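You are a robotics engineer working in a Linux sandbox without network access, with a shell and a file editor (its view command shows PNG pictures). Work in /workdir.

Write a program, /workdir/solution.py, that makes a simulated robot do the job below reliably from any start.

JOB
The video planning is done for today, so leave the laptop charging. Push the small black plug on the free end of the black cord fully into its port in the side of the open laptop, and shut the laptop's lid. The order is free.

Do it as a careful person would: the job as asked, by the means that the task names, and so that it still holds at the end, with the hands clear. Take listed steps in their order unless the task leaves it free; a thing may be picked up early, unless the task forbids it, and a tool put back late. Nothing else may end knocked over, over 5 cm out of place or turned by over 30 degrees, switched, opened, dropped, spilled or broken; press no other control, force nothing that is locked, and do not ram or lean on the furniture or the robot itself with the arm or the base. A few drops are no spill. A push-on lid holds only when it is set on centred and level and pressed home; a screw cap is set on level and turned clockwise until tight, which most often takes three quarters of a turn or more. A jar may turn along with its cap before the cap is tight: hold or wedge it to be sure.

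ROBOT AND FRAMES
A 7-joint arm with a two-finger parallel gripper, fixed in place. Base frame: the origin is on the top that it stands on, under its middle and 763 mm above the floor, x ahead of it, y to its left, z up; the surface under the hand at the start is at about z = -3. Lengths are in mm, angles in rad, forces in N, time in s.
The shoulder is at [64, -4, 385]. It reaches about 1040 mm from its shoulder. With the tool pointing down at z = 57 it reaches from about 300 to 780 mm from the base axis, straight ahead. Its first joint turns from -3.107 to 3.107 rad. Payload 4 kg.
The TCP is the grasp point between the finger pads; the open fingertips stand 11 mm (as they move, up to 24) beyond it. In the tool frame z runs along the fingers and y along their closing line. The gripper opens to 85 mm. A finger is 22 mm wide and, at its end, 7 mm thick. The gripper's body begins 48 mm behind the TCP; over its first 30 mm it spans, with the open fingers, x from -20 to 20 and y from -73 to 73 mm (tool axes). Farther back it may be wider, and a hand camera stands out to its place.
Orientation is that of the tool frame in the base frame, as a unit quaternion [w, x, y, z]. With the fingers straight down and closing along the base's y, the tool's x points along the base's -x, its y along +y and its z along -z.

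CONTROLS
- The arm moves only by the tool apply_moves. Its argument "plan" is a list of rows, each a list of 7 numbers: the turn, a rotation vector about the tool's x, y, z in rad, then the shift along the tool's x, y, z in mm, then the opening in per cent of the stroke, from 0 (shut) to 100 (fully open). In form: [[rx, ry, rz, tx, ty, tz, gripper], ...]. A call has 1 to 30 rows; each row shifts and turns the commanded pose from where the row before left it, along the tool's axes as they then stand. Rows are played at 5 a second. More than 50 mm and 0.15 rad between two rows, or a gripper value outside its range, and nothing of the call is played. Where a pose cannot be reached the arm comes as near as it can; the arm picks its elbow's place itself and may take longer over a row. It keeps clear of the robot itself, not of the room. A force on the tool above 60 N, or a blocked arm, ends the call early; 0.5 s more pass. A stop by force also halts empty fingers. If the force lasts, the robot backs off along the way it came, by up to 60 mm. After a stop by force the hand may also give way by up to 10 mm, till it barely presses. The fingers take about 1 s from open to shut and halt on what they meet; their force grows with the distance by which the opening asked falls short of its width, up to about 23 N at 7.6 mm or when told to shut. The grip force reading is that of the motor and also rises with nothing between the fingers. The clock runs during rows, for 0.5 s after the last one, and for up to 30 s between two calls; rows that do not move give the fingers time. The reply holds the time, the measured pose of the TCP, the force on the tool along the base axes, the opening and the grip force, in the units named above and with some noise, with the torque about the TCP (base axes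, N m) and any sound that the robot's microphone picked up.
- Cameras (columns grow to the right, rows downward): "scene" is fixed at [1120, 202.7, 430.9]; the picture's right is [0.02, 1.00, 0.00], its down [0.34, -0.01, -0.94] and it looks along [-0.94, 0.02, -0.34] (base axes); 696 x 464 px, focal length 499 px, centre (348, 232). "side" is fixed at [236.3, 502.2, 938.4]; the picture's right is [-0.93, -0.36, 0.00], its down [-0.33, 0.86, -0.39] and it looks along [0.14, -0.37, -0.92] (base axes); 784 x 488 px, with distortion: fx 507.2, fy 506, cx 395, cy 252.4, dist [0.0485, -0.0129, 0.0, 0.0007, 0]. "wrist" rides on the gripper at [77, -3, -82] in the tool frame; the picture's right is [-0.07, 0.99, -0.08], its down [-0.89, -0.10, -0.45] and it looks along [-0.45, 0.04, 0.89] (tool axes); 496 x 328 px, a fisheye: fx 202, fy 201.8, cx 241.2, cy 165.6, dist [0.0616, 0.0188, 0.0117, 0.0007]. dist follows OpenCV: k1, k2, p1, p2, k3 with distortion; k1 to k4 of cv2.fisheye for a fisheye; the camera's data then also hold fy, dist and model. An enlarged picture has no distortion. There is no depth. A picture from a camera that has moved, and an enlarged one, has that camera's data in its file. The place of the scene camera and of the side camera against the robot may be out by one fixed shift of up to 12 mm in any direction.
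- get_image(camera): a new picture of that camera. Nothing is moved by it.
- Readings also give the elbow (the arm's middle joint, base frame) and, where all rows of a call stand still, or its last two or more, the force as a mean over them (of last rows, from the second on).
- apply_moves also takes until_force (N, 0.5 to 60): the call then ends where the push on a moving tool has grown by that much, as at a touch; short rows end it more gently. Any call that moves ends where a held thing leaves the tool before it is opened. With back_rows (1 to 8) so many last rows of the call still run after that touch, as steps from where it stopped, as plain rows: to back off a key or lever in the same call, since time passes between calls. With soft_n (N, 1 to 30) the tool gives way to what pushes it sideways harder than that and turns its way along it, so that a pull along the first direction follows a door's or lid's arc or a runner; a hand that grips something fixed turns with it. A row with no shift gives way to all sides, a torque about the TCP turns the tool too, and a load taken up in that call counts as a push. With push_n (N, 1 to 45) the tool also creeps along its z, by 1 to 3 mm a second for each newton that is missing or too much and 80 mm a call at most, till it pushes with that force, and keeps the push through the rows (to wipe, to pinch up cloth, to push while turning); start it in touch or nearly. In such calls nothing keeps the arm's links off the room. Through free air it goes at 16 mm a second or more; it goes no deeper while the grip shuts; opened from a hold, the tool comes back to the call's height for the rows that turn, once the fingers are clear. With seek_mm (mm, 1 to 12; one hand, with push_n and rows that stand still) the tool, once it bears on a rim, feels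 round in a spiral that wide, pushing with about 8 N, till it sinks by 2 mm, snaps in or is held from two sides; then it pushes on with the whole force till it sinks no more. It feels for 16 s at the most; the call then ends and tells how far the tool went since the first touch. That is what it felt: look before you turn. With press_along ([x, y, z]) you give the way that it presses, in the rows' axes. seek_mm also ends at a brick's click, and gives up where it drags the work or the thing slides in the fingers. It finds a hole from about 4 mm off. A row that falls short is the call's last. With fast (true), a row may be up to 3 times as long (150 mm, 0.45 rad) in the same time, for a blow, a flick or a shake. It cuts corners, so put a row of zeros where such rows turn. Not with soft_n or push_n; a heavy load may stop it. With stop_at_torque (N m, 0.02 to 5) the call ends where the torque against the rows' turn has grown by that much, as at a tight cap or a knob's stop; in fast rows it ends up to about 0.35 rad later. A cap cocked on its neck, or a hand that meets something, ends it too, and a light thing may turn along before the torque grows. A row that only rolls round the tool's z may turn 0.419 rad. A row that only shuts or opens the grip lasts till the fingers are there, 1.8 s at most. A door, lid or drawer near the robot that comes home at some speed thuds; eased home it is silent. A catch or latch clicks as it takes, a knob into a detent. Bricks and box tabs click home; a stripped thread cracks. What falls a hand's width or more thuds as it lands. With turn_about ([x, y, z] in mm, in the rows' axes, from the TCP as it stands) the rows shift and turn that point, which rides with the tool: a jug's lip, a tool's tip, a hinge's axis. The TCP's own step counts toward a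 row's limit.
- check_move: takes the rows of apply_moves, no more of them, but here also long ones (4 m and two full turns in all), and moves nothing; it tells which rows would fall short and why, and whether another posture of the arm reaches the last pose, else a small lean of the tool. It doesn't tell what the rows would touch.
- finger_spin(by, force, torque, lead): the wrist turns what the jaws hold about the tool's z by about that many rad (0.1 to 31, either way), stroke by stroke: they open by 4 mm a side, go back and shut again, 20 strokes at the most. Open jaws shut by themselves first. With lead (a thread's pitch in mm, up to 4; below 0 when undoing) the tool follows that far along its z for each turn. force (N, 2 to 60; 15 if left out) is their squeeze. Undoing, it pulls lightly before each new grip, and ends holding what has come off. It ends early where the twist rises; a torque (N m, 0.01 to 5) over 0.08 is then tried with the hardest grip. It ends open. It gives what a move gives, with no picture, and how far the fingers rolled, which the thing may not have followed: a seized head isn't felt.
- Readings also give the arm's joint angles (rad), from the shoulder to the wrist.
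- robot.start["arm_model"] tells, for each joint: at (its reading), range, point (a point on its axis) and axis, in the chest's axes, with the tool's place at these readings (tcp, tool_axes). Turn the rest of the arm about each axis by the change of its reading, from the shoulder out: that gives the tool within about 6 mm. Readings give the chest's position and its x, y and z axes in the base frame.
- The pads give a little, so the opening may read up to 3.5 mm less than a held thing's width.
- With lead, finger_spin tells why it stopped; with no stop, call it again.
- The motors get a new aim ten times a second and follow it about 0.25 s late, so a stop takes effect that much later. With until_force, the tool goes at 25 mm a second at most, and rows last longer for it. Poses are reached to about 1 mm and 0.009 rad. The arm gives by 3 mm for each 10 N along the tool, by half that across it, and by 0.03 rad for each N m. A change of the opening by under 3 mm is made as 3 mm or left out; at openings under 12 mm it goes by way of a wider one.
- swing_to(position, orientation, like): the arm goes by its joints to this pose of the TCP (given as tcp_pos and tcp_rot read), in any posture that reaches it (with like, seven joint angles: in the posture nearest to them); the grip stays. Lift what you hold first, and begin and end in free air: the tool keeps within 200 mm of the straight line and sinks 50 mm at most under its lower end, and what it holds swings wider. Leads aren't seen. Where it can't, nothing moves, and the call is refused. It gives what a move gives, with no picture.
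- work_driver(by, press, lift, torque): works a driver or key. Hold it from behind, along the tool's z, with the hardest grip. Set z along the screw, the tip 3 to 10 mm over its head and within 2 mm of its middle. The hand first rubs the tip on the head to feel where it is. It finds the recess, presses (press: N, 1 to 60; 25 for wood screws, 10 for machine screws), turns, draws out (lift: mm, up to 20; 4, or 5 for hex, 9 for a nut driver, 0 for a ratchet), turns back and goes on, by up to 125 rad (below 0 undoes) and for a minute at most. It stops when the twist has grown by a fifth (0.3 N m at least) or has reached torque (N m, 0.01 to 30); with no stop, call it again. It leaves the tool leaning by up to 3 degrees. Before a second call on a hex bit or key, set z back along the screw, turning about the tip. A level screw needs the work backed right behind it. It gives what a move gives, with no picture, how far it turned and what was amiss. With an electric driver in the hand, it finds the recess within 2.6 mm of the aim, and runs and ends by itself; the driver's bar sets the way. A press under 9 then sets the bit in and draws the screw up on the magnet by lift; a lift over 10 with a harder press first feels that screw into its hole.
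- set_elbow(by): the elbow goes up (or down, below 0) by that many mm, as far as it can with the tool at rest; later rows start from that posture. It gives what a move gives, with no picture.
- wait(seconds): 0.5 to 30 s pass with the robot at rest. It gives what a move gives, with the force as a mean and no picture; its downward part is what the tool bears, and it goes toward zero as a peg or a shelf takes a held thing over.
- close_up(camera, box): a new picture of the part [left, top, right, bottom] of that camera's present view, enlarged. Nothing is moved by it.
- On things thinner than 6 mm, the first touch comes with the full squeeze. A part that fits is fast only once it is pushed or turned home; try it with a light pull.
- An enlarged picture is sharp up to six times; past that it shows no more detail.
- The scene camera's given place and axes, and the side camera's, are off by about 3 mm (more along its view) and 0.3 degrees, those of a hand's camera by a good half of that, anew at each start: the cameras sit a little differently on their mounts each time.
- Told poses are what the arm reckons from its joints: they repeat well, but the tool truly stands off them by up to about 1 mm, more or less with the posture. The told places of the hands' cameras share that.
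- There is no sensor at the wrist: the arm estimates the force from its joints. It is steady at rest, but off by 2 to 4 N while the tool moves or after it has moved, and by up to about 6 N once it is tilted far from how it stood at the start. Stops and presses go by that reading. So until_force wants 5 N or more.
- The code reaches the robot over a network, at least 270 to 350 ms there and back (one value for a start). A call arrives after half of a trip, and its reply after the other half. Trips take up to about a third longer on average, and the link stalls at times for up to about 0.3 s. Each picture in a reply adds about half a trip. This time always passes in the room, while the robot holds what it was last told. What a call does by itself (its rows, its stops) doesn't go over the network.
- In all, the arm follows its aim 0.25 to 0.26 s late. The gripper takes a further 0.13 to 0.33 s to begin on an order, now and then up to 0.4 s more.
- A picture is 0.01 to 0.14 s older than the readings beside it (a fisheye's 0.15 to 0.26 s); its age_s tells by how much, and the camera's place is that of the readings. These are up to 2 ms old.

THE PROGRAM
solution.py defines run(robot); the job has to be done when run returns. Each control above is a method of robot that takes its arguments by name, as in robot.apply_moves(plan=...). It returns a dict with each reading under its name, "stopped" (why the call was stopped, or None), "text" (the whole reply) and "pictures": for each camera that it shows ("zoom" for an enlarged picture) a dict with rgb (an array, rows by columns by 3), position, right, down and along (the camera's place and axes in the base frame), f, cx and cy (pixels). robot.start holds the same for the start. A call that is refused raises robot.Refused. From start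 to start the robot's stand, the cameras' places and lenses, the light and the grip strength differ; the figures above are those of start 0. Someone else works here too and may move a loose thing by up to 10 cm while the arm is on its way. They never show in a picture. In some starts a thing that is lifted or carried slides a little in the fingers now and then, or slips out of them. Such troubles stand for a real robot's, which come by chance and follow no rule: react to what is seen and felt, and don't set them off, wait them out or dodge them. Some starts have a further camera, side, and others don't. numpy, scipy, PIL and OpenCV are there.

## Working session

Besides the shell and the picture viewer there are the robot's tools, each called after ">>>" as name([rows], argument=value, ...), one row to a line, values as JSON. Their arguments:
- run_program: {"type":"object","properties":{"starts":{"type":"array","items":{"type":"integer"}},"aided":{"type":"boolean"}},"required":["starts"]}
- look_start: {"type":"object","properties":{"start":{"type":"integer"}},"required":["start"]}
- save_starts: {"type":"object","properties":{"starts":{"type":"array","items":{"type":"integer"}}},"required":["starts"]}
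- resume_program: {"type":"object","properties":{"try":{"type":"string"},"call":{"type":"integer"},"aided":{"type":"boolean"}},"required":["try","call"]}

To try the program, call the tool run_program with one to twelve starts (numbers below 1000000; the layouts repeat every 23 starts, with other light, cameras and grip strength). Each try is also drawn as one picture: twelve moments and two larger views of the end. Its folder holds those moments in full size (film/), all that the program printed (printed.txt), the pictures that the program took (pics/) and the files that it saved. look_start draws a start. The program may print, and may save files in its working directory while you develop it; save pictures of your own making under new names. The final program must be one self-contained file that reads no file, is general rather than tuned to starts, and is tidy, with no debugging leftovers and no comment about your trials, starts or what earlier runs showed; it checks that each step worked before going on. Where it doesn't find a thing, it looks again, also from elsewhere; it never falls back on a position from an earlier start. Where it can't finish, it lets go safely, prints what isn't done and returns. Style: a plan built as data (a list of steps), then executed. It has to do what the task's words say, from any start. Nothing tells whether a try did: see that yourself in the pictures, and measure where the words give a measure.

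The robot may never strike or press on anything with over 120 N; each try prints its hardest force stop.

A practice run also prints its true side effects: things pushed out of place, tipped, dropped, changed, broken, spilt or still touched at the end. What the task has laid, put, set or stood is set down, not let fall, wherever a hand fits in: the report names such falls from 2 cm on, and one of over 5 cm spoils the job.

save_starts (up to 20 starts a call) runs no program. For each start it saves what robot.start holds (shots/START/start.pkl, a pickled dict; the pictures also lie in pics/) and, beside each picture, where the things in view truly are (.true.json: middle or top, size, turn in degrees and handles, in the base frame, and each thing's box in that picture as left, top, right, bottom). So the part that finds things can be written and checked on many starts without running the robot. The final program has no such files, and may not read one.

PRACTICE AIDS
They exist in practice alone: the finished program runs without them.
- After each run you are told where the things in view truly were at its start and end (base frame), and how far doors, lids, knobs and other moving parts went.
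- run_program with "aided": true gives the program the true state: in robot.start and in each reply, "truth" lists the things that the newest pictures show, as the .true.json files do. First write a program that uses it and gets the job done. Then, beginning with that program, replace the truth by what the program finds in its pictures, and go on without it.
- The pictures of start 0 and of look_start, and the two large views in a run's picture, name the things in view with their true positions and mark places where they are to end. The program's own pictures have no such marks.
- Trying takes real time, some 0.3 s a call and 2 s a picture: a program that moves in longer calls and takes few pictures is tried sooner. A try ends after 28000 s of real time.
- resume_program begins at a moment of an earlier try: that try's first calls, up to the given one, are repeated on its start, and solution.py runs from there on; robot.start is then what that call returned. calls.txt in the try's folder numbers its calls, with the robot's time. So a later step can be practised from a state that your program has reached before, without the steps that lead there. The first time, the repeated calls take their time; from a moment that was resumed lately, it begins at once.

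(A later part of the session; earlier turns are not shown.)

>>> run_program(starts=[300,301,302,303,304,305,306,307,308,309,310,311])

```text
start 300: the program ran to its end; ended at 115 s after 69 calls; force stops 0; side effects: none; picture: runs/030_start300/film.png
truly, at the start (base frame, mm): charging plug middle [633.0, 260.0, -4.0], turned 57.0 degrees; laptop lid middle [394.0, 380.0, 82.0], turned to 127.4 degrees (shut 0.0, open 127.0); bright key middle [304.0, 302.0, 2.0], slid to -0.0 (shut 0.0, open 1.0); page back key middle [323.0, 300.0, 2.0], slid to -0.0 (shut 0.0, open 1.0); dim key middle [286.0, 304.0, 2.0], slid to -0.0 (shut 0.0, open 1.0); page forward key middle [342.0, 298.0, 2.0], slid to -0.0 (shut 0.0, open 1.0); three key middle [312.0, 287.0, 2.0], slid to -0.0 (shut 0.0, open 1.0); two key middle [293.0, 289.0, 2.0], slid to -0.0 (shut 0.0, open 1.0); four key middle [331.0, 285.0, 2.0], slid to -0.0 (shut 0.0, open 1.0); escape key middle [262.0, 307.0, 2.0], slid to -0.0 (shut 0.0, open 1.0); one key middle [274.0, 291.0, 2.0], slid to -0.0 (shut 0.0, open 1.0); save key middle [361.0, 296.0, 2.0], slid to -0.0 (shut 0.0, open 1.0); five key middle [350.0, 283.0, 2.0], slid to -0.0 (shut 0.0, open 1.0); w key middle [301.0, 270.0, 2.0], slid to -0.0 (shut 0.0, open 1.0); backtick key middle [256.0, 293.0, 2.0], slid to -0.0 (shut 0.0, open 1.0); e key middle [320.0, 268.0, 2.0], slid to -0.0 (shut 0.0, open 1.0)
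truly, at the end (base frame, mm): charging plug middle [544.0, 249.0, -3.0], turned 83.0 degrees; laptop lid middle [374.0, 208.0, 7.0], turned to -0.0 degrees (shut 0.0, open 127.0); p key middle [450.0, 253.0, 2.0], slid to -0.0 (shut 0.0, open 1.0); o key middle [432.0, 255.0, 2.0], slid to -0.0 (shut 0.0, open 1.0); zero key middle [443.0, 272.0, 2.0], slid to -0.0 (shut 0.0, open 1.0); semicolon key middle [453.0, 234.0, 2.0], slid to -0.0 (shut 0.0, open 1.0); l key middle [434.0, 236.0, 2.0], slid to -0.0 (shut 0.0, open 1.0); minus key middle [462.0, 270.0, 2.0], slid to -0.0 (shut 0.0, open 1.0); left bracket key middle [469.0, 251.0, 2.0], slid to -0.0 (shut 0.0, open 1.0); nine key middle [424.0, 274.0, 2.0], slid to -0.0 (shut 0.0, open 1.0); mute key middle [454.0, 285.0, 2.0], slid to -0.0 (shut 0.0, open 1.0); i key middle [413.0, 257.0, 2.0], slid to -0.0 (shut 0.0, open 1.0); quote key middle [472.0, 232.0, 2.0], slid to -0.0 (shut 0.0, open 1.0); k key middle [415.0, 238.0, 2.0], slid to -0.0 (shut 0.0, open 1.0); mark key middle [435.0, 287.0, 2.0], slid to -0.0 (shut 0.0, open 1.0); equals key middle [481.0, 268.0, 2.0], slid to -0.0 (shut 0.0, open 1.0)
truly, parts that move: laptop lid turns from 0 (shut) to 127 (open) degrees: 127.4 at the start, -0 to 127.4 on the way, -0 at the end; bright key slides from 0 (shut) to 1 (open) mm: -0 at the start, -0 to -0 on the way, -0 at the end; page back key slides from 0 (shut) to 1 (open) mm: -0 at the start, -0 to -0 on the way, -0 at the end; dim key slides from 0 (shut) to 1 (open) mm: -0 at the start, -0 to -0 on the way, -0 at the end; page forward key slides from 0 (shut) to 1 (open) mm: -0 at the start, -0 to -0 on the way, -0 at the end; three key slides from 0 (shut) to 1 (open) mm: -0 at the start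, -0 to -0 on the way, -0 at the end; two key slides from 0 (shut) to 1 (open) mm: -0 at the start, -0 to -0 on the way, -0 at the end; four key slides from 0 (shut) to 1 (open) mm: -0 at the start, -0 to -0 on the way, -0 at the end
The plug is home and the lid is shut.

start 301: the program ran to its end; ended at 118 s after 69 calls; force stops 0; side effects: none; picture: runs/030_start301/film.png
truly, at the start (base frame, mm): charging plug middle [577.0, 320.0, -4.0], turned 83.0 degrees; laptop lid middle [308.0, 437.0, 82.0], turned to 127.4 degrees (shut 0.0, open 127.0); backup key middle [302.0, 350.0, 3.0], slid to -0.0 (shut 0.0, open 1.0); six key middle [293.0, 336.0, 3.0], slid to -0.0 (shut 0.0, open 1.0); seven key middle [312.0, 336.0, 3.0], slid to -0.0 (shut 0.0, open 1.0); save key middle [283.0, 350.0, 3.0], slid to -0.0 (shut 0.0, open 1.0); eject key middle [321.0, 350.0, 3.0], slid to -0.0 (shut 0.0, open 1.0); y key middle [302.0, 317.0, 3.0], slid to -0.0 (shut 0.0, open 1.0); five key middle [274.0, 336.0, 3.0], slid to -0.0 (shut 0.0, open 1.0); eight key middle [331.0, 336.0, 3.0], slid to -0.0 (shut 0.0, open 1.0); t key middle [283.0, 318.0, 3.0], slid to -0.0 (shut 0.0, open 1.0); u key middle [321.0, 317.0, 3.0], slid to -0.0 (shut 0.0, open 1.0); page forward key middle [264.0, 350.0, 3.0], slid to -0.0 (shut 0.0, open 1.0); play key middle [340.0, 350.0, 3.0], slid to -0.0 (shut 0.0, open 1.0); r key middle [264.0, 318.0, 3.0], slid to -0.0 (shut 0.0, open 1.0); four key middle [255.0, 336.0, 3.0], slid to -0.0 (shut 0.0, open 1.0)
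truly, at the end (base frame, mm): charging plug middle [468.0, 321.0, -2.0], turned 89.0 degrees; laptop lid middle [302.0, 265.0, 7.0], turned to -0.0 degrees (shut 0.0, open 127.0); minus key middle [384.0, 335.0, 3.0], slid to -0.0 (shut 0.0, open 1.0); p key middle [374.0, 316.0, 3.0], slid to -0.0 (shut 0.0, open 1.0); zero key middle [365.0, 335.0, 3.0], slid to -0.0 (shut 0.0, open 1.0); mute key middle [375.0, 349.0, 3.0], slid to -0.0 (shut 0.0, open 1.0); left bracket key middle [393.0, 316.0, 3.0], slid to -0.0 (shut 0.0, open 1.0); volume down key middle [394.0, 348.0, 3.0], slid to -0.0 (shut 0.0, open 1.0); equals key middle [403.0, 334.0, 3.0], slid to -0.0 (shut 0.0, open 1.0); o key middle [355.0, 317.0, 3.0], slid to -0.0 (shut 0.0, open 1.0); mark key middle [356.0, 349.0, 3.0], slid to -0.0 (shut 0.0, open 1.0); semicolon key middle [379.0, 298.0, 3.0], slid to -0.0 (shut 0.0, open 1.0); nine key middle [346.0, 335.0, 3.0], slid to -0.0 (shut 0.0, open 1.0); right bracket key middle [412.0, 316.0, 3.0], slid to -0.0 (shut 0.0, open 1.0); l key middle [360.0, 298.0, 3.0], slid to -0.0 (shut 0.0, open 1.0); quote key middle [398.0, 297.0, 3.0], slid to -0.0 (shut 0.0, open 1.0)
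truly, parts that move: laptop lid turns from 0 (shut) to 127 (open) degrees: 127.4 at the start, -0 to 127.4 on the way, -0 at the end; backup key slides from 0 (shut) to 1 (open) mm: -0 at the start, -0 to -0 on the way, -0 at the end; six key slides from 0 (shut) to 1 (open) mm: -0 at the start, -0 to -0 on the way, -0 at the end; seven key slides from 0 (shut) to 1 (open) mm: -0 at the start, -0 to -0 on the way, -0 at the end; save key slides from 0 (shut) to 1 (open) mm: -0 at the start, -0 to -0 on the way, -0 at the end; eject key slides from 0 (shut) to 1 (open) mm: -0 at the start, -0 to -0 on the way, -0 at the end; y key slides from 0 (shut) to 1 (open) mm: -0 at the start, -0 to -0 on the way, -0 at the end; five key slides from 0 (shut) to 1 (open) mm: -0 at the start, -0 to -0 on the way, -0 at the end
The plug is home and the lid is shut.

start 302: the program ran to its end; ended at 117 s after 69 calls; force stops 0; side effects: none; picture: runs/030_start302/film.png
truly, at the start (base frame, mm): charging plug middle [584.0, 337.0, -1.0], turned 41.0 degrees; laptop lid middle [312.0, 429.0, 85.0], turned to 127.4 degrees (shut 0.0, open 127.0); escape key middle [190.0, 339.0, 5.0], slid to -0.0 (shut 0.0, open 1.0); backtick key middle [186.0, 325.0, 5.0], slid to -0.0 (shut 0.0, open 1.0); dim key middle [214.0, 340.0, 5.0], slid to -0.0 (shut 0.0, open 1.0); one key middle [205.0, 326.0, 5.0], slid to -0.0 (shut 0.0, open 1.0); tab key middle [191.0, 307.0, 5.0], slid to -0.0 (shut 0.0, open 1.0); paris notebook cover middle [-45.0, 310.0, 8.0], turned to -0.0 degrees (shut 0.0, open 180.0); february calendar sheet middle [-39.0, 349.0, -6.0], its own corners [[-184.0, 237.0, -6.0], [113.0, 246.0, -5.0], [107.0, 462.0, -6.0], [-190.0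, 453.0, -6.0]], 100% lying open; lid middle [-66.0, 635.0, 51.0], turned 14.0 degrees; two key middle [224.0, 326.0, 5.0], slid to -0.0 (shut 0.0, open 1.0); bright key middle [233.0, 340.0, 5.0], slid to -0.0 (shut 0.0, open 1.0); caps lock key middle [194.0, 289.0, 5.0], slid to -0.0 (shut 0.0, open 1.0); january calendar sheet middle [-45.0, 344.0, -6.0], its own corners [[-187.0, 228.0, -5.0], [110.0, 246.0, -5.0], [97.0, 461.0, -6.0], [-200.0, 443.0, -6.0]], 100% lying open; q key middle [215.0, 307.0, 5.0], slid to -0.0 (shut 0.0, open 1.0); three key middle [243.0, 327.0, 5.0], slid to -0.0 (shut 0.0, open 1.0)
truly, at the end (base frame, mm): charging plug middle [475.0, 319.0, 0.0], turned 91.0 degrees; laptop lid middle [311.0, 256.0, 9.0], turned to -0.0 degrees (shut 0.0, open 127.0); p key middle [381.0, 311.0, 5.0], slid to -0.0 (shut 0.0, open 1.0); zero key middle [371.0, 329.0, 5.0], slid to -0.0 (shut 0.0, open 1.0); o key middle [362.0, 311.0, 5.0], slid to -0.0 (shut 0.0, open 1.0); minus key middle [390.0, 330.0, 5.0], slid to -0.0 (shut 0.0, open 1.0); left bracket key middle [400.0, 311.0, 5.0], slid to -0.0 (shut 0.0, open 1.0); semicolon key middle [386.0, 293.0, 5.0], slid to -0.0 (shut 0.0, open 1.0); l key middle [367.0, 292.0, 5.0], slid to -0.0 (shut 0.0, open 1.0); mute key middle [381.0, 343.0, 5.0], slid to -0.0 (shut 0.0, open 1.0); nine key middle [352.0, 329.0, 5.0], slid to -0.0 (shut 0.0, open 1.0); mark key middle [362.0, 343.0, 5.0], slid to -0.0 (shut 0.0, open 1.0); equals key middle [409.0, 330.0, 5.0], slid to -0.0 (shut 0.0, open 1.0); quote key middle [405.0, 293.0, 5.0], slid to -0.0 (shut 0.0, open 1.0); i key middle [343.0, 310.0, 5.0], slid to -0.0 (shut 0.0, open 1.0); volume down key middle [400.0, 344.0, 5.0], slid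 to -0.0 (shut 0.0, open 1.0)
truly, parts that move: laptop lid turns from 0 (shut) to 127 (open) degrees: 127.4 at the start, -0 to 127.4 on the way, -0 at the end; escape key slides from 0 (shut) to 1 (open) mm: -0 at the start, -0 to -0 on the way, -0 at the end; backtick key slides from 0 (shut) to 1 (open) mm: -0 at the start, -0 to -0 on the way, -0 at the end; dim key slides from 0 (shut) to 1 (open) mm: -0 at the start, -0 to -0 on the way, -0 at the end; one key slides from 0 (shut) to 1 (open) mm: -0 at the start, -0 to -0 on the way, -0 at the end; tab key slides from 0 (shut) to 1 (open) mm: -0 at the start, -0 to -0 on the way, -0 at the end; paris notebook cover turns from 0 (shut) to 180 (open) degrees: -0 at the start, -0 to -0 on the way, -0 at the end; two key slides from 0 (shut) to 1 (open) mm: -0 at the start, -0 to -0 on the way, -0 at the end
The plug is home and the lid is shut.

start 303: the program ran to its end; ended at 115 s after 69 calls; force stops 0; side effects: none; picture: runs/030_start303/film.png
truly, at the start (base frame, mm): charging plug middle [548.0, 329.0, 3.0], turned 69.0 degrees; laptop lid middle [302.0, 426.0, 89.0], turned to 127.4 degrees (shut 0.0, open 127.0); lid middle [347.0, -4.0, 141.0], turned 66.0 degrees; resin bottle middle [347.0, -4.0, 72.0], turned 66.0 degrees; sealed hardener bottle middle [577.0, 40.0, 73.0], turned 30.0 degrees; lid middle [623.0, 120.0, 4.0], turned -22.0 degrees; trackpad middle [313.0, 196.0, 8.0], slid to -0.0 (shut 0.0, open 1.0); down arrow key middle [420.0, 252.0, 9.0], slid to -0.0 (shut 0.0, open 1.0); right arrow key middle [438.0, 257.0, 9.0], slid to -0.0 (shut 0.0, open 1.0); left arrow key middle [401.0, 255.0, 9.0], slid to -0.0 (shut 0.0, open 1.0)
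truly, at the end (base frame, mm): charging plug middle [472.0, 320.0, 4.0], turned 92.0 degrees; laptop lid middle [310.0, 253.0, 14.0], turned to -0.0 degrees (shut 0.0, open 127.0); p key middle [379.0, 310.0, 9.0], slid to -0.0 (shut 0.0, open 1.0); zero key middle [369.0, 328.0, 9.0], slid to -0.0 (shut 0.0, open 1.0); o key middle [360.0, 309.0, 9.0], slid to -0.0 (shut 0.0, open 1.0); minus key middle [388.0, 329.0, 9.0], slid to -0.0 (shut 0.0, open 1.0); left bracket key middle [398.0, 311.0, 9.0], slid to -0.0 (shut 0.0, open 1.0); l key middle [366.0, 291.0, 9.0], slid to -0.0 (shut 0.0, open 1.0); semicolon key middle [385.0, 291.0, 9.0], slid to -0.0 (shut 0.0, open 1.0); nine key middle [350.0, 327.0, 9.0], slid to -0.0 (shut 0.0, open 1.0); mute key middle [378.0, 342.0, 9.0], slid to -0.0 (shut 0.0, open 1.0); mark key middle [359.0, 341.0, 9.0], slid to -0.0 (shut 0.0, open 1.0); i key middle [341.0, 308.0, 9.0], slid to -0.0 (shut 0.0, open 1.0); equals key middle [407.0, 329.0, 9.0], slid to -0.0 (shut 0.0, open 1.0); volume down key middle [397.0, 343.0, 9.0], slid to -0.0 (shut 0.0, open 1.0); k key middle [347.0, 290.0, 9.0], slid to -0.0 (shut 0.0, open 1.0)
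truly, parts that move: laptop lid turns from 0 (shut) to 127 (open) degrees: 127.4 at the start, -0 to 127.4 on the way, -0 at the end; trackpad slides from 0 (shut) to 1 (open) mm: -0 at the start, -0 to -0 on the way, -0 at the end; down arrow key slides from 0 (shut) to 1 (open) mm: -0 at the start, -0 to -0 on the way, -0 at the end; right arrow key slides from 0 (shut) to 1 (open) mm: -0 at the start, -0 to -0 on the way, -0 at the end; left arrow key slides from 0 (shut) to 1 (open) mm: -0 at the start, -0 to -0 on the way, -0 at the end; up arrow key slides from 0 (shut) to 1 (open) mm: -0 at the start, -0 to -0 on the way, -0 at the end; delete key slides from 0 (shut) to 1 (open) mm: -0 at the start, -0 to -0 on the way, -0 at the end; slash key slides from 0 (shut) to 1 (open) mm: -0 at the start, -0 to -0 on the way, -0 at the end
The plug is home and the lid is shut.

start 304: the program ran to its end; ended at 121 s after 69 calls; force stops 0; side effects: none; picture: runs/030_start304/film.png
truly, at the start (base frame, mm): charging plug middle [619.0, 283.0, 2.0], turned 132.0 degrees; laptop lid middle [348.0, 407.0, 93.0], turned to 123.4 degrees (shut 0.0, open 127.0); lid middle [504.0, -47.0, 141.0], turned 48.0 degrees; resin bottle middle [504.0, -47.0, 71.0], turned 48.0 degrees; usb stick middle [559.0, 179.0, 1.0], turned 96.0 degrees; lid middle [697.0, 109.0, 4.0], turned 4.0 degrees; right arrow key middle [467.0, 231.0, 9.0], slid to -0.0 (shut 0.0, open 1.0); down arrow key middle [448.0, 228.0, 9.0], slid to -0.0 (shut 0.0, open 1.0); felt pen middle [693.0, 170.0, 2.0], turned 4.0 degrees; up arrow key middle [448.0, 236.0, 9.0], slid to -0.0 (shut 0.0, open 1.0); left arrow key middle [429.0, 233.0, 9.0], slid to -0.0 (shut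 0.0, open 1.0); lid middle [743.0, 113.0, 4.0], turned 6.0 degrees; right shift key middle [456.0, 250.0, 9.0], slid to -0.0 (shut 0.0, open 1.0); delete key middle [410.0, 234.0, 9.0], slid to -0.0 (shut 0.0, open 1.0); enter key middle [462.0, 268.0, 9.0], slid to -0.0 (shut 0.0, open 1.0); slash key middle [425.0, 252.0, 9.0], slid to -0.0 (shut 0.0, open 1.0)
truly, at the end (base frame, mm): charging plug middle [503.0, 287.0, 4.0], turned 88.0 degrees; laptop lid middle [336.0, 235.0, 13.0], turned to -0.0 degrees (shut 0.0, open 127.0); zero key middle [401.0, 304.0, 9.0], slid to -0.0 (shut 0.0, open 1.0); p key middle [410.0, 285.0, 9.0], slid to -0.0 (shut 0.0, open 1.0); minus key middle [420.0, 303.0, 9.0], slid to -0.0 (shut 0.0, open 1.0); o key middle [391.0, 286.0, 9.0], slid to -0.0 (shut 0.0, open 1.0); mute key middle [411.0, 317.0, 9.0], slid to -0.0 (shut 0.0, open 1.0); left bracket key middle [429.0, 284.0, 9.0], slid to -0.0 (shut 0.0, open 1.0); mark key middle [392.0, 318.0, 9.0], slid to -0.0 (shut 0.0, open 1.0); nine key middle [382.0, 305.0, 9.0], slid to -0.0 (shut 0.0, open 1.0); volume down key middle [430.0, 317.0, 9.0], slid to -0.0 (shut 0.0, open 1.0); semicolon key middle [414.0, 266.0, 9.0], slid to -0.0 (shut 0.0, open 1.0); equals key middle [439.0, 302.0, 9.0], slid to -0.0 (shut 0.0, open 1.0); l key middle [395.0, 267.0, 9.0], slid to -0.0 (shut 0.0, open 1.0); i key middle [372.0, 287.0, 9.0], slid to -0.0 (shut 0.0, open 1.0); quote key middle [433.0, 265.0, 9.0], slid to -0.0 (shut 0.0, open 1.0)
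truly, parts that move: laptop lid turns from 0 (shut) to 127 (open) degrees: 123.4 at the start, -0 to 124.5 on the way, -0 at the end; right arrow key slides from 0 (shut) to 1 (open) mm: -0 at the start, -0 to -0 on the way, -0 at the end; down arrow key slides from 0 (shut) to 1 (open) mm: -0 at the start, -0 to -0 on the way, -0 at the end; up arrow key slides from 0 (shut) to 1 (open) mm: -0 at the start, -0 to -0 on the way, -0 at the end; left arrow key slides from 0 (shut) to 1 (open) mm: -0 at the start, -0 to -0 on the way, -0 at the end; right shift key slides from 0 (shut) to 1 (open) mm: -0 at the start, -0 to -0 on the way, -0 at the end; delete key slides from 0 (shut) to 1 (open) mm: -0 at the start, -0 to -0 on the way, -0 at the end; enter key slides from 0 (shut) to 1 (open) mm: -0 at the start, -0 to -0 on the way, -0 at the end
The plug is home and the lid is shut.

start 305: the program ran to its end; ended at 117 s after 69 calls; force stops 0; side effects: none; picture: runs/030_start305/film.png
truly, at the start (base frame, mm): charging plug middle [596.0, 323.0, 3.0], turned 98.0 degrees; laptop lid middle [330.0, 412.0, 89.0], turned to 127.4 degrees (shut 0.0, open 127.0); lid middle [-40.0, 635.0, 55.0], turned -14.0 degrees; lid middle [-113.0, 593.0, 55.0], turned -32.0 degrees; escape key middle [209.0, 321.0, 9.0], slid to -0.0 (shut 0.0, open 1.0)
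truly, at the end (base frame, mm): charging plug middle [496.0, 303.0, 4.0], turned 91.0 degrees; laptop lid middle [333.0, 239.0, 13.0], turned to -0.0 degrees (shut 0.0, open 127.0); p key middle [403.0, 294.0, 9.0], slid to -0.0 (shut 0.0, open 1.0); minus key middle [412.0, 313.0, 9.0], slid to -0.0 (shut 0.0, open 1.0); zero key middle [393.0, 313.0, 9.0], slid to -0.0 (shut 0.0, open 1.0); left bracket key middle [422.0, 295.0, 9.0], slid to -0.0 (shut 0.0, open 1.0); mute key middle [402.0, 327.0, 9.0], slid to -0.0 (shut 0.0, open 1.0); o key middle [384.0, 294.0, 9.0], slid to -0.0 (shut 0.0, open 1.0); equals key middle [431.0, 313.0, 9.0], slid to -0.0 (shut 0.0, open 1.0); volume down key middle [421.0, 327.0, 9.0], slid to -0.0 (shut 0.0, open 1.0); semicolon key middle [408.0, 276.0, 9.0], slid to -0.0 (shut 0.0, open 1.0); mark key middle [383.0, 326.0, 9.0], slid to -0.0 (shut 0.0, open 1.0); nine key middle [374.0, 312.0, 9.0], slid to -0.0 (shut 0.0, open 1.0); l key middle [389.0, 276.0, 9.0], slid to -0.0 (shut 0.0, open 1.0); quote key middle [427.0, 276.0, 9.0], slid to -0.0 (shut 0.0, open 1.0); right bracket key middle [441.0, 295.0, 9.0], slid to -0.0 (shut 0.0, open 1.0)
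truly, parts that move: laptop lid turns from 0 (shut) to 127 (open) degrees: 127.4 at the start, -0 to 127.4 on the way, -0 at the end; escape key slides from 0 (shut) to 1 (open) mm: -0 at the start, -0 to -0 on the way, -0 at the end; full stop key slides from 0 (shut) to 1 (open) mm: -0 at the start, -0 to -0 on the way, -0 at the end; delete key slides from 0 (shut) to 1 (open) mm: -0 at the start, -0 to -0 on the way, -0 at the end; comma key slides from 0 (shut) to 1 (open) mm: -0 at the start, -0 to -0 on the way, -0 at the end; right alt key slides from 0 (shut) to 1 (open) mm: -0 at the start, -0 to -0 on the way, -0 at the end; slash key slides from 0 (shut) to 1 (open) mm: -0 at the start, -0 to -0 on the way, -0 at the end; l key slides from 0 (shut) to 1 (open) mm: -0 at the start, -0 to -0 on the way, -0 at the end
The plug is home and the lid is shut.

start 306: the program ran to its end; ended at 116 s after 69 calls; force stops 0; side effects: none; picture: runs/030_start306/film.png
truly, at the start (base frame, mm): charging plug middle [611.0, 203.0, 3.0], turned 70.0 degrees; laptop lid middle [368.0, 386.0, 89.0], turned to 127.4 degrees (shut 0.0, open 127.0); sealed resin bottle middle [461.0, -12.0, 73.0], turned 3.0 degrees; pen pot middle [647.0, -54.0, 48.0], turned -138.0 degrees; usb stick middle [614.0, 88.0, 3.0], turned 33.0 degrees; lid middle [721.0, 47.0, 5.0], turned 27.0 degrees; felt pen middle [694.0, 102.0, 3.0], turned 27.0 degrees
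truly, at the end (base frame, mm): charging plug middle [524.0, 264.0, 5.0], turned 86.0 degrees; laptop lid middle [355.0, 214.0, 14.0], turned to -0.0 degrees (shut 0.0, open 127.0); p key middle [430.0, 263.0, 10.0], slid to -0.0 (shut 0.0, open 1.0); minus key middle [440.0, 281.0, 10.0], slid to -0.0 (shut 0.0, open 1.0); left bracket key middle [449.0, 262.0, 10.0], slid to -0.0 (shut 0.0, open 1.0); zero key middle [421.0, 282.0, 10.0], slid to -0.0 (shut 0.0, open 1.0); o key middle [411.0, 264.0, 10.0], slid to -0.0 (shut 0.0, open 1.0); semicolon key middle [433.0, 244.0, 10.0], slid to -0.0 (shut 0.0, open 1.0); l key middle [414.0, 245.0, 10.0], slid to -0.0 (shut 0.0, open 1.0); mute key middle [432.0, 295.0, 10.0], slid to -0.0 (shut 0.0, open 1.0); equals key middle [459.0, 280.0, 10.0], slid to -0.0 (shut 0.0, open 1.0); quote key middle [452.0, 243.0, 10.0], slid to -0.0 (shut 0.0, open 1.0); volume down key middle [451.0, 294.0, 10.0], slid to -0.0 (shut 0.0, open 1.0); nine key middle [403.0, 283.0, 10.0], slid to -0.0 (shut 0.0, open 1.0); mark key middle [413.0, 297.0, 10.0], slid to -0.0 (shut 0.0, open 1.0); right bracket key middle [468.0, 261.0, 10.0], slid to -0.0 (shut 0.0, open 1.0)
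truly, parts that move: laptop lid turns from 0 (shut) to 127 (open) degrees: 127.4 at the start, -0 to 127.4 on the way, -0 at the end; k key slides from 0 (shut) to 1 (open) mm: -0 at the start, -0 to -0 on the way, -0 at the end; i key slides from 0 (shut) to 1 (open) mm: -0 at the start, -0 to -0 on the way, -0 at the end; l key slides from 0 (shut) to 1 (open) mm: -0 at the start, -0 to -0 on the way, -0 at the end; o key slides from 0 (shut) to 1 (open) mm: -0 at the start, -0 to -0 on the way, -0 at the end; j key slides from 0 (shut) to 1 (open) mm: -0 at the start, -0 to -0 on the way, -0 at the end; comma key slides from 0 (shut) to 1 (open) mm: -0 at the start, -0 to -0 on the way, -0 at the end; m key slides from 0 (shut) to 1 (open) mm: -0 at the start, -0 to -0 on the way, -0 at the end
The plug is home and the lid is shut.

start 307: the program ran to its end; ended at 119 s after 69 calls; force stops 0; side effects: none; picture: runs/030_start307/film.png
truly, at the start (base frame, mm): charging plug middle [568.0, 383.0, -1.0], turned 144.0 degrees; laptop lid middle [274.0, 455.0, 85.0], turned to 127.4 degrees (shut 0.0, open 127.0); right arrow key middle [413.0, 287.0, 5.0], slid to -0.0 (shut 0.0, open 1.0); enter key middle [403.0, 324.0, 5.0], slid to -0.0 (shut 0.0, open 1.0); backslash key middle [409.0, 343.0, 5.0], slid to -0.0 (shut 0.0, open 1.0); right shift key middle [400.0, 305.0, 5.0], slid to -0.0 (shut 0.0, open 1.0); up arrow key middle [393.0, 291.0, 5.0], slid to -0.0 (shut 0.0, open 1.0); down arrow key middle [394.0, 282.0, 5.0], slid to -0.0 (shut 0.0, open 1.0); backspace key middle [403.0, 361.0, 5.0], slid to -0.0 (shut 0.0, open 1.0); right bracket key middle [390.0, 342.0, 5.0], slid to -0.0 (shut 0.0, open 1.0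); power key middle [407.0, 375.0, 5.0], slid to -0.0 (shut 0.0, open 1.0); quote key middle [377.0, 322.0, 5.0], slid to -0.0 (shut 0.0, open 1.0); left arrow key middle [375.0, 285.0, 5.0], slid to -0.0 (shut 0.0, open 1.0); slash key middle [369.0, 303.0, 5.0], slid to -0.0 (shut 0.0, open 1.0); equals key middle [380.0, 359.0, 5.0], slid to -0.0 (shut 0.0, open 1.0); volume up key middle [388.0, 374.0, 5.0], slid to -0.0 (shut 0.0, open 1.0)
truly, at the end (base frame, mm): charging plug middle [445.0, 352.0, 0.0], turned 94.0 degrees; laptop lid middle [284.0, 282.0, 10.0], turned to -0.0 degrees (shut 0.0, open 127.0); p key middle [352.0, 339.0, 5.0], slid to -0.0 (shut 0.0, open 1.0); left bracket key middle [371.0, 340.0, 5.0], slid to -0.0 (shut 0.0, open 1.0); minus key middle [361.0, 358.0, 5.0], slid to -0.0 (shut 0.0, open 1.0); zero key middle [342.0, 357.0, 5.0], slid to -0.0 (shut 0.0, open 1.0); semicolon key middle [358.0, 321.0, 5.0], slid to -0.0 (shut 0.0, open 1.0); equals key middle [380.0, 359.0, 5.0], slid to -0.0 (shut 0.0, open 1.0); o key middle [333.0, 338.0, 5.0], slid to -0.0 (shut 0.0, open 1.0); mute key middle [350.0, 372.0, 5.0], slid to -0.0 (shut 0.0, open 1.0); quote key middle [377.0, 322.0, 5.0], slid to -0.0 (shut 0.0, open 1.0); volume down key middle [369.0, 373.0, 5.0], slid to -0.0 (shut 0.0, open 1.0); right bracket key middle [390.0, 342.0, 5.0], slid to -0.0 (shut 0.0, open 1.0); l key middle [339.0, 320.0, 5.0], slid to -0.0 (shut 0.0, open 1.0); mark key middle [331.0, 371.0, 5.0], slid to -0.0 (shut 0.0, open 1.0); nine key middle [323.0, 356.0, 5.0], slid to -0.0 (shut 0.0, open 1.0)
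truly, parts that move: laptop lid turns from 0 (shut) to 127 (open) degrees: 127.4 at the start, -0 to 127.4 on the way, -0 at the end; right arrow key slides from 0 (shut) to 1 (open) mm: -0 at the start, -0 to -0 on the way, -0 at the end; enter key slides from 0 (shut) to 1 (open) mm: -0 at the start, -0 to -0 on the way, -0 at the end; backslash key slides from 0 (shut) to 1 (open) mm: -0 at the start, -0 to -0 on the way, -0 at the end; right shift key slides from 0 (shut) to 1 (open) mm: -0 at the start, -0 to -0 on the way, -0 at the end; up arrow key slides from 0 (shut) to 1 (open) mm: -0 at the start, -0 to -0 on the way, -0 at the end; down arrow key slides from 0 (shut) to 1 (open) mm: -0 at the start, -0 to -0 on the way, -0 at the end; backspace key slides from 0 (shut) to 1 (open) mm: -0 at the start, -0 to -0 on the way, -0 at the end
The plug is home and the lid is shut.

start 308: the program ran to its end; ended at 121 s after 69 calls; force stops 0; side effects: none; picture: runs/030_start308/film.png
truly, at the start (base frame, mm): charging plug middle [632.0, 238.0, -3.0], turned 87.0 degrees; laptop lid middle [373.0, 358.0, 91.0], turned to 120.0 degrees (shut 0.0, open 127.0); down arrow key middle [449.0, 173.0, 4.0], slid to -0.0 (shut 0.0, open 1.0); right arrow key middle [469.0, 174.0, 4.0], slid to -0.0 (shut 0.0, open 1.0); up arrow key middle [451.0, 181.0, 4.0], slid to -0.0 (shut 0.0, open 1.0); left arrow key middle [431.0, 180.0, 4.0], slid to -0.0 (shut 0.0, open 1.0); delete key middle [413.0, 184.0, 4.0], slid to -0.0 (shut 0.0, open 1.0); right shift key middle [461.0, 194.0, 4.0], slid to -0.0 (shut 0.0, open 1.0); slash key middle [430.0, 199.0, 4.0], slid to -0.0 (shut 0.0, open 1.0); right alt key middle [392.0, 188.0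, 4.0], slid to -0.0 (shut 0.0, open 1.0); full stop key middle [411.0, 203.0, 4.0], slid to -0.0 (shut 0.0, open 1.0); enter key middle [469.0, 211.0, 4.0], slid to -0.0 (shut 0.0, open 1.0); quote key middle [443.0, 216.0, 4.0], slid to -0.0 (shut 0.0, open 1.0); comma key middle [393.0, 206.0, 4.0], slid to -0.0 (shut 0.0, open 1.0); semicolon key middle [424.0, 219.0, 4.0], slid to -0.0 (shut 0.0, open 1.0); trackpad middle [333.0, 143.0, 3.0], slid to -0.0 (shut 0.0, open 1.0)
truly, at the end (base frame, mm): charging plug middle [514.0, 229.0, -1.0], turned 79.0 degrees; laptop lid middle [341.0, 199.0, 8.0], turned to -0.0 degrees (shut 0.0, open 127.0); zero key middle [415.0, 259.0, 4.0], slid to -0.0 (shut 0.0, open 1.0); minus key middle [433.0, 255.0, 4.0], slid to -0.0 (shut 0.0, open 1.0); p key middle [421.0, 239.0, 4.0], slid to -0.0 (shut 0.0, open 1.0); mute key middle [427.0, 271.0, 4.0], slid to -0.0 (shut 0.0, open 1.0); o key middle [402.0, 242.0, 4.0], slid to -0.0 (shut 0.0, open 1.0); left bracket key middle [439.0, 236.0, 4.0], slid to -0.0 (shut 0.0, open 1.0); mark key middle [408.0, 274.0, 4.0], slid to -0.0 (shut 0.0, open 1.0); volume down key middle [445.0, 268.0, 4.0], slid to -0.0 (shut 0.0, open 1.0); nine key middle [396.0, 262.0, 4.0], slid to -0.0 (shut 0.0, open 1.0); equals key middle [452.0, 252.0, 4.0], slid to -0.0 (shut 0.0, open 1.0); semicolon key middle [422.0, 220.0, 4.0], slid to -0.0 (shut 0.0, open 1.0); l key middle [403.0, 223.0, 4.0], slid to -0.0 (shut 0.0, open 1.0); i key middle [383.0, 246.0, 4.0], slid to -0.0 (shut 0.0, open 1.0); quote key middle [441.0, 217.0, 4.0], slid to -0.0 (shut 0.0, open 1.0)
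truly, parts that move: laptop lid turns from 0 (shut) to 127 (open) degrees: 120 at the start, -0 to 120.4 on the way, -0 at the end; down arrow key slides from 0 (shut) to 1 (open) mm: -0 at the start, -0 to -0 on the way, -0 at the end; right arrow key slides from 0 (shut) to 1 (open) mm: -0 at the start, -0 to -0 on the way, -0 at the end; up arrow key slides from 0 (shut) to 1 (open) mm: -0 at the start, -0 to -0 on the way, -0 at the end; left arrow key slides from 0 (shut) to 1 (open) mm: -0 at the start, -0 to -0 on the way, -0 at the end; delete key slides from 0 (shut) to 1 (open) mm: -0 at the start, -0 to -0 on the way, -0 at the end; right shift key slides from 0 (shut) to 1 (open) mm: -0 at the start, -0 to -0 on the way, -0 at the end; slash key slides from 0 (shut) to 1 (open) mm: -0 at the start, -0 to -0 on the way, -0 at the end
The plug is home and the lid is shut.

start 309: the program ran to its end; ended at 119 s after 69 calls; force stops 0; side effects: none; picture: runs/030_start309/film.png
truly, at the start (base frame, mm): charging plug middle [606.0, 331.0, 3.0], turned 153.0 degrees; laptop lid middle [302.0, 458.0, 89.0], turned to 127.4 degrees (shut 0.0, open 127.0); escape key middle [182.0, 367.0, 10.0], slid to -0.0 (shut 0.0, open 1.0); dim key middle [205.0, 367.0, 10.0], slid to -0.0 (shut 0.0, open 1.0); bright key middle [224.0, 368.0, 10.0], slid to -0.0 (shut 0.0, open 1.0); backtick key middle [177.0, 352.0, 10.0], slid to -0.0 (shut 0.0, open 1.0); one key middle [196.0, 353.0, 10.0], slid to -0.0 (shut 0.0, open 1.0); page back key middle [243.0, 369.0, 10.0], slid to -0.0 (shut 0.0, open 1.0); two key middle [215.0, 354.0, 10.0], slid to -0.0 (shut 0.0, open 1.0); three key middle [234.0, 354.0, 10.0], slid to -0.0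 (shut 0.0, open 1.0); page forward key middle [262.0, 369.0, 10.0], slid to -0.0 (shut 0.0, open 1.0); four key middle [253.0, 355.0, 10.0], slid to -0.0 (shut 0.0, open 1.0); tab key middle [183.0, 334.0, 10.0], slid to -0.0 (shut 0.0, open 1.0); q key middle [207.0, 335.0, 10.0], slid to -0.0 (shut 0.0, open 1.0); save key middle [281.0, 370.0, 10.0], slid to -0.0 (shut 0.0, open 1.0); w key middle [226.0, 336.0, 10.0], slid to -0.0 (shut 0.0, open 1.0)
truly, at the end (base frame, mm): charging plug middle [469.0, 351.0, 5.0], turned 92.0 degrees; laptop lid middle [307.0, 285.0, 14.0], turned to -0.0 degrees (shut 0.0, open 127.0); p key middle [376.0, 341.0, 10.0], slid to -0.0 (shut 0.0, open 1.0); minus key middle [385.0, 360.0, 10.0], slid to -0.0 (shut 0.0, open 1.0); left bracket key middle [395.0, 342.0, 10.0], slid to -0.0 (shut 0.0, open 1.0); zero key middle [366.0, 359.0, 10.0], slid to -0.0 (shut 0.0, open 1.0); mute key middle [375.0, 374.0, 10.0], slid to -0.0 (shut 0.0, open 1.0); equals key middle [404.0, 361.0, 10.0], slid to -0.0 (shut 0.0, open 1.0); o key middle [357.0, 340.0, 10.0], slid to -0.0 (shut 0.0, open 1.0); semicolon key middle [381.0, 323.0, 10.0], slid to -0.0 (shut 0.0, open 1.0); volume down key middle [394.0, 374.0, 10.0], slid to -0.0 (shut 0.0, open 1.0); quote key middle [400.0, 323.0, 10.0], slid to -0.0 (shut 0.0, open 1.0); l key middle [362.0, 322.0, 10.0], slid to -0.0 (shut 0.0, open 1.0); right bracket key middle [414.0, 342.0, 10.0], slid to -0.0 (shut 0.0, open 1.0); mark key middle [356.0, 373.0, 10.0], slid to -0.0 (shut 0.0, open 1.0); nine key middle [347.0, 359.0, 10.0], slid to -0.0 (shut 0.0, open 1.0)
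truly, parts that move: laptop lid turns from 0 (shut) to 127 (open) degrees: 127.4 at the start, -0 to 127.4 on the way, -0 at the end; escape key slides from 0 (shut) to 1 (open) mm: -0 at the start, -0 to -0 on the way, -0 at the end; dim key slides from 0 (shut) to 1 (open) mm: -0 at the start, -0 to -0 on the way, -0 at the end; bright key slides from 0 (shut) to 1 (open) mm: -0 at the start, -0 to -0 on the way, -0 at the end; backtick key slides from 0 (shut) to 1 (open) mm: -0 at the start, -0 to -0 on the way, -0 at the end; one key slides from 0 (shut) to 1 (open) mm: -0 at the start, -0 to -0 on the way, -0 at the end; page back key slides from 0 (shut) to 1 (open) mm: -0 at the start, -0 to -0 on the way, -0 at the end; two key slides from 0 (shut) to 1 (open) mm: -0 at the start, -0 to -0 on the way, -0 at the end
The plug is home and the lid is shut.

start 310: the program ran to its end; ended at 186 s after 116 calls; force stops 0; side effects: none; picture: runs/030_start310/film.png
truly, at the start (base frame, mm): charging plug middle [623.0, 295.0, 4.0], turned 127.0 degrees; laptop lid middle [351.0, 399.0, 97.0], turned to 121.2 degrees (shut 0.0, open 127.0); full stop key middle [436.0, 261.0, 11.0], slid to -0.0 (shut 0.0, open 1.0); comma key middle [418.0, 259.0, 11.0], slid to -0.0 (shut 0.0, open 1.0); delete key middle [444.0, 244.0, 11.0], slid to -0.0 (shut 0.0, open 1.0); slash key middle [455.0, 264.0, 11.0], slid to -0.0 (shut 0.0, open 1.0); l key middle [425.0, 278.0, 11.0], slid to -0.0 (shut 0.0, open 1.0); semicolon key middle [443.0, 281.0, 11.0], slid to -0.0 (shut 0.0, open 1.0); right alt key middle [422.0, 241.0, 11.0], slid to -0.0 (shut 0.0, open 1.0); left arrow key middle [462.0, 246.0, 11.0], slid to -0.0 (shut 0.0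, open 1.0); k key middle [406.0, 276.0, 11.0], slid to -0.0 (shut 0.0, open 1.0); quote key middle [462.0, 283.0, 11.0], slid to -0.0 (shut 0.0, open 1.0); m key middle [399.0, 256.0, 11.0], slid to -0.0 (shut 0.0, open 1.0); p key middle [436.0, 299.0, 11.0], slid to -0.0 (shut 0.0, open 1.0); o key middle [417.0, 296.0, 11.0], slid to -0.0 (shut 0.0, open 1.0); left bracket key middle [455.0, 301.0, 11.0], slid to -0.0 (shut 0.0, open 1.0)
truly, at the end (base frame, mm): charging plug middle [537.0, 319.0, 5.0], turned 99.0 degrees; laptop lid middle [372.0, 237.0, 15.0], turned to -0.0 degrees (shut 0.0, open 127.0); trackpad middle [380.0, 180.0, 9.0], slid to -0.0 (shut 0.0, open 1.0); right alt key middle [422.0, 241.0, 11.0], slid to -0.0 (shut 0.0, open 1.0); space key middle [363.0, 233.0, 11.0], slid to -0.0 (shut 0.0, open 1.0); m key middle [398.0, 256.0, 11.0], slid to -0.0 (shut 0.0, open 1.0); n key middle [380.0, 254.0, 11.0], slid to -0.0 (shut 0.0, open 1.0); delete key middle [443.0, 244.0, 11.0], slid to -0.0 (shut 0.0, open 1.0); comma key middle [417.0, 259.0, 11.0], slid to -0.0 (shut 0.0, open 1.0); b key middle [361.0, 251.0, 11.0], slid to -0.0 (shut 0.0, open 1.0); laptop middle [372.0, 238.0, 5.0], turned 7.0 degrees; full stop key middle [436.0, 261.0, 11.0], slid to -0.0 (shut 0.0, open 1.0); v key middle [342.0, 249.0, 11.0], slid to -0.0 (shut 0.0, open 1.0); left arrow key middle [462.0, 246.0, 11.0], slid to -0.0 (shut 0.0, open 1.0); j key middle [387.0, 273.0, 11.0], slid to -0.0 (shut 0.0, open 1.0); k key middle [405.0, 276.0, 11.0], slid to -0.0 (shut 0.0, open 1.0)
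truly, parts that move: laptop lid turns from 0 (shut) to 127 (open) degrees: 121.2 at the start, -0 to 121.4 on the way, -0 at the end; full stop key slides from 0 (shut) to 1 (open) mm: -0 at the start, -0 to -0 on the way, -0 at the end; comma key slides from 0 (shut) to 1 (open) mm: -0 at the start, -0 to -0 on the way, -0 at the end; delete key slides from 0 (shut) to 1 (open) mm: -0 at the start, -0 to -0 on the way, -0 at the end; slash key slides from 0 (shut) to 1 (open) mm: -0 at the start, -0 to -0 on the way, -0 at the end; l key slides from 0 (shut) to 1 (open) mm: -0 at the start, -0 to -0 on the way, -0 at the end; semicolon key slides from 0 (shut) to 1 (open) mm: -0 at the start, -0 to -0 on the way, -0 at the end; right alt key slides from 0 (shut) to 1 (open) mm: -0 at the start, -0 to -0 on the way, -0 at the end
enter_port: the plug has slid in the fingers
find_port: the port isn't to be seen
find_port: the port isn't to be seen
find_port: the port isn't to be seen
Not done: plug the charger in (the port isn't to be seen).

start 311: the program ran to its end; ended at 116 s after 69 calls; force stops 0; side effects: none; picture: runs/030_start311/film.png
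truly, at the start (base frame, mm): charging plug middle [627.0, 328.0, 3.0], turned 109.0 degrees; laptop lid middle [364.0, 417.0, 89.0], turned to 127.4 degrees (shut 0.0, open 127.0); escape key middle [242.0, 328.0, 9.0], slid to -0.0 (shut 0.0, open 1.0); backtick key middle [237.0, 314.0, 9.0], slid to -0.0 (shut 0.0, open 1.0); dim key middle [265.0, 328.0, 9.0], slid to -0.0 (shut 0.0, open 1.0); one key middle [256.0, 314.0, 9.0], slid to -0.0 (shut 0.0, open 1.0); tab key middle [242.0, 295.0, 9.0], slid to -0.0 (shut 0.0, open 1.0); bright key middle [284.0, 328.0, 9.0], slid to -0.0 (shut 0.0, open 1.0); two key middle [275.0, 314.0, 9.0], slid to -0.0 (shut 0.0, open 1.0); q key middle [266.0, 296.0, 9.0], slid to -0.0 (shut 0.0, open 1.0); page back key middle [303.0, 329.0, 9.0], slid to -0.0 (shut 0.0, open 1.0)
truly, at the end (base frame, mm): charging plug middle [529.0, 305.0, 4.0], turned 91.0 degrees; laptop lid middle [365.0, 243.0, 14.0], turned to -0.0 degrees (shut 0.0, open 127.0); p key middle [436.0, 297.0, 9.0], slid to -0.0 (shut 0.0, open 1.0); left bracket key middle [455.0, 298.0, 9.0], slid to -0.0 (shut 0.0, open 1.0); minus key middle [445.0, 316.0, 9.0], slid to -0.0 (shut 0.0, open 1.0); zero key middle [426.0, 316.0, 9.0], slid to -0.0 (shut 0.0, open 1.0); semicolon key middle [441.0, 279.0, 9.0], slid to -0.0 (shut 0.0, open 1.0); o key middle [417.0, 297.0, 9.0], slid to -0.0 (shut 0.0, open 1.0); l key middle [422.0, 279.0, 9.0], slid to -0.0 (shut 0.0, open 1.0); quote key middle [460.0, 279.0, 9.0], slid to -0.0 (shut 0.0, open 1.0); mute key middle [436.0, 330.0, 9.0], slid to -0.0 (shut 0.0, open 1.0); equals key middle [464.0, 316.0, 9.0], slid to -0.0 (shut 0.0, open 1.0); volume down key middle [455.0, 330.0, 9.0],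 slid to -0.0 (shut 0.0, open 1.0); nine key middle [407.0, 316.0, 9.0], slid to -0.0 (shut 0.0, open 1.0); right bracket key middle [474.0, 298.0, 9.0], slid to -0.0 (shut 0.0, open 1.0); mark key middle [417.0, 330.0, 9.0], slid to -0.0 (shut 0.0, open 1.0)
truly, parts that move: laptop lid turns from 0 (shut) to 127 (open) degrees: 127.4 at the start, -0 to 127.4 on the way, -0 at the end; escape key slides from 0 (shut) to 1 (open) mm: -0 at the start, -0 to -0 on the way, -0 at the end; backtick key slides from 0 (shut) to 1 (open) mm: -0 at the start, -0 to -0 on the way, -0 at the end; dim key slides from 0 (shut) to 1 (open) mm: -0 at the start, -0 to -0 on the way, -0 at the end; one key slides from 0 (shut) to 1 (open) mm: -0 at the start, -0 to -0 on the way, -0 at the end; tab key slides from 0 (shut) to 1 (open) mm: -0 at the start, -0 to -0 on the way, -0 at the end; bright key slides from 0 (shut) to 1 (open) mm: -0 at the start, -0 to -0 on the way, -0 at the end; two key slides from 0 (shut) to 1 (open) mm: -0 at the start, -0 to -0 on the way, -0 at the end
The plug is home and the lid is shut.
```

```bash
cd /workdir && ls runs/030_start310 runs/030_start310/pics | head -80; cut -c1-170 runs/030_start310/calls.txt | head -50; cat dev/mont.py; cat dev/t8.py
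```

```text
runs/030_start310:
calls.txt
film
film.png
pics
printed.txt
solution.py

runs/030_start310/pics:
000_scene.json
000_scene.png
000_side.json
000_side.png
000_wrist.json
000_wrist.png
001_wrist.json
001_wrist.png
005_wrist.json
005_wrist.png
007_zoom.json
007_zoom.png
010_zoom.json
010_zoom.png
013_zoom.json
013_zoom.png
017_zoom.json
017_zoom.png
020_zoom.json
020_zoom.png
027_zoom.json
027_zoom.png
031_zoom.json
031_zoom.png
035_zoom.json
035_zoom.png
038_zoom.json
038_zoom.png
041_zoom.json
041_zoom.png
048_wrist.json
048_wrist.png
051_zoom.json
051_zoom.png
053_zoom.json
053_zoom.png
057_zoom.json
057_zoom.png
059_zoom.json
059_zoom.png
061_zoom.json
061_zoom.png
064_zoom.json
064_zoom.png
069_wrist.json
069_wrist.png
071_zoom.json
071_zoom.png
073_zoom.json
073_zoom.png
077_zoom.json
077_zoom.png
080_zoom.json
080_zoom.png
082_zoom.json
082_zoom.png
084_zoom.json
084_zoom.png
089_wrist.json
089_wrist.png
092_zoom.json
092_zoom.png
094_zoom.json
094_zoom.png
098_zoom.json
098_zoom.png
100_zoom.json
100_zoom.png
102_zoom.json
102_zoom.png
105_zoom.json
1 0.3 s get_image
2 1.8 s apply_moves
3 11.6 s swing_to
4 11.9 s get_image
5 13.8 s apply_moves
6 14.3 s close_up
7 16.6 s apply_moves
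8 16.9 s close_up
9 18.8 s apply_moves
10 21.1 s apply_moves
11 21.6 s close_up
12 24.1 s apply_moves
13 25.4 s apply_moves
14 25.8 s close_up
15 28.4 s apply_moves
16 28.9 s close_up
17 29.6 s check_move
18 32.7 s apply_moves
19 36.7 s apply_moves
20 38.0 s apply_moves
21 39.9 s apply_moves
22 40.2 s close_up
23 41.9 s apply_moves
24 43.8 s apply_moves
25 44.3 s close_up
26 45.8 s apply_moves
27 47.4 s apply_moves
28 47.8 s close_up
29 49.3 s apply_moves
30 50.6 s apply_moves
31 51.0 s close_up
32 52.5 s apply_moves
33 52.9 s close_up
34 54.6 s apply_moves
35 56.4 s apply_moves
36 58.7 s apply_moves
37 60.9 s apply_moves
38 63.1 s swing_to
39 63.5 s get_image
40 65.3 s apply_moves
41 65.7 s close_up
42 67.9 s apply_moves
43 68.3 s close_up
44 70.1 s apply_moves
45 72.5 s apply_moves
46 72.9 s close_up
47 74.4 s apply_moves
48 74.8 s close_up
49 76.5 s apply_moves
50 76.9 s close_up
import sys,pickle,cv2,numpy as np
def load(f):
    if f.endswith('.pkl'):
        d=pickle.load(open(f,'rb'))
        if 'pictures' in d: d=list(d['pictures'].values())[0]
        return d['rgb'][:,:,::-1].copy()
    return cv2.imread(f)
def mont(ims,cols,out,gamma=1.0):
    H=max(i.shape[0] for i in ims);W=max(i.shape[1] for i in ims)
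    rows=(len(ims)+cols-1)//cols
    M=np.zeros((H*rows,W*cols,3),np.uint8)
    for k,i in enumerate(ims):
        if i.ndim==2: i=cv2.cvtColor(i,cv2.COLOR_GRAY2BGR)
        M[k//cols*H:k//cols*H+i.shape[0],k%cols*W:k%cols*W+i.shape[1]]=i
    M=(255*(M/255.)**gamma).astype(np.uint8)
    cv2.imwrite(out,M)
if __name__=='__main__':
    mont([load(f) for f in sys.argv[3:]],int(sys.argv[1]),'dev/m.png',float(sys.argv[2]))
import sys,pickle,re; sys.path.insert(0,'dev')
from final import *
import mont
ims=[]
for spec in sys.argv[1:]:
    d,ns=spec.split(':'); L=open(f'runs/{d}/log.txt').read()
    yaw=float(re.findall(r'fit_deck.* yaw (\S+)',L)[0])*DEGREE; a,b=level_axes(yaw)
    ports=[(int(n),np.array(p.split(),float)) for n,p in re.findall(r'PORT v(\d+) \S+ \[([^\]]*)\]',L)]
    for n in map(int,ns.split(',')):
        port=[p for k,p in ports if k<=n][-1]
        v=View(pickle.load(open(f'runs/{d}/v{n}.pkl','rb'))['pictures']['zoom'])
        g=v.brightness(plane(port,a,span(-6,12,0.06),b,span(-6,6,0.06)))
        im=cv2.cvtColor(np.uint8(255*(g/255)**0.5),cv2.COLOR_GRAY2BGR); im[::4,100]=(0,0,255); im[100,::4]=(0,0,255); ims.append(im)
mont.mont(ims,8,'dev/m.png')
```

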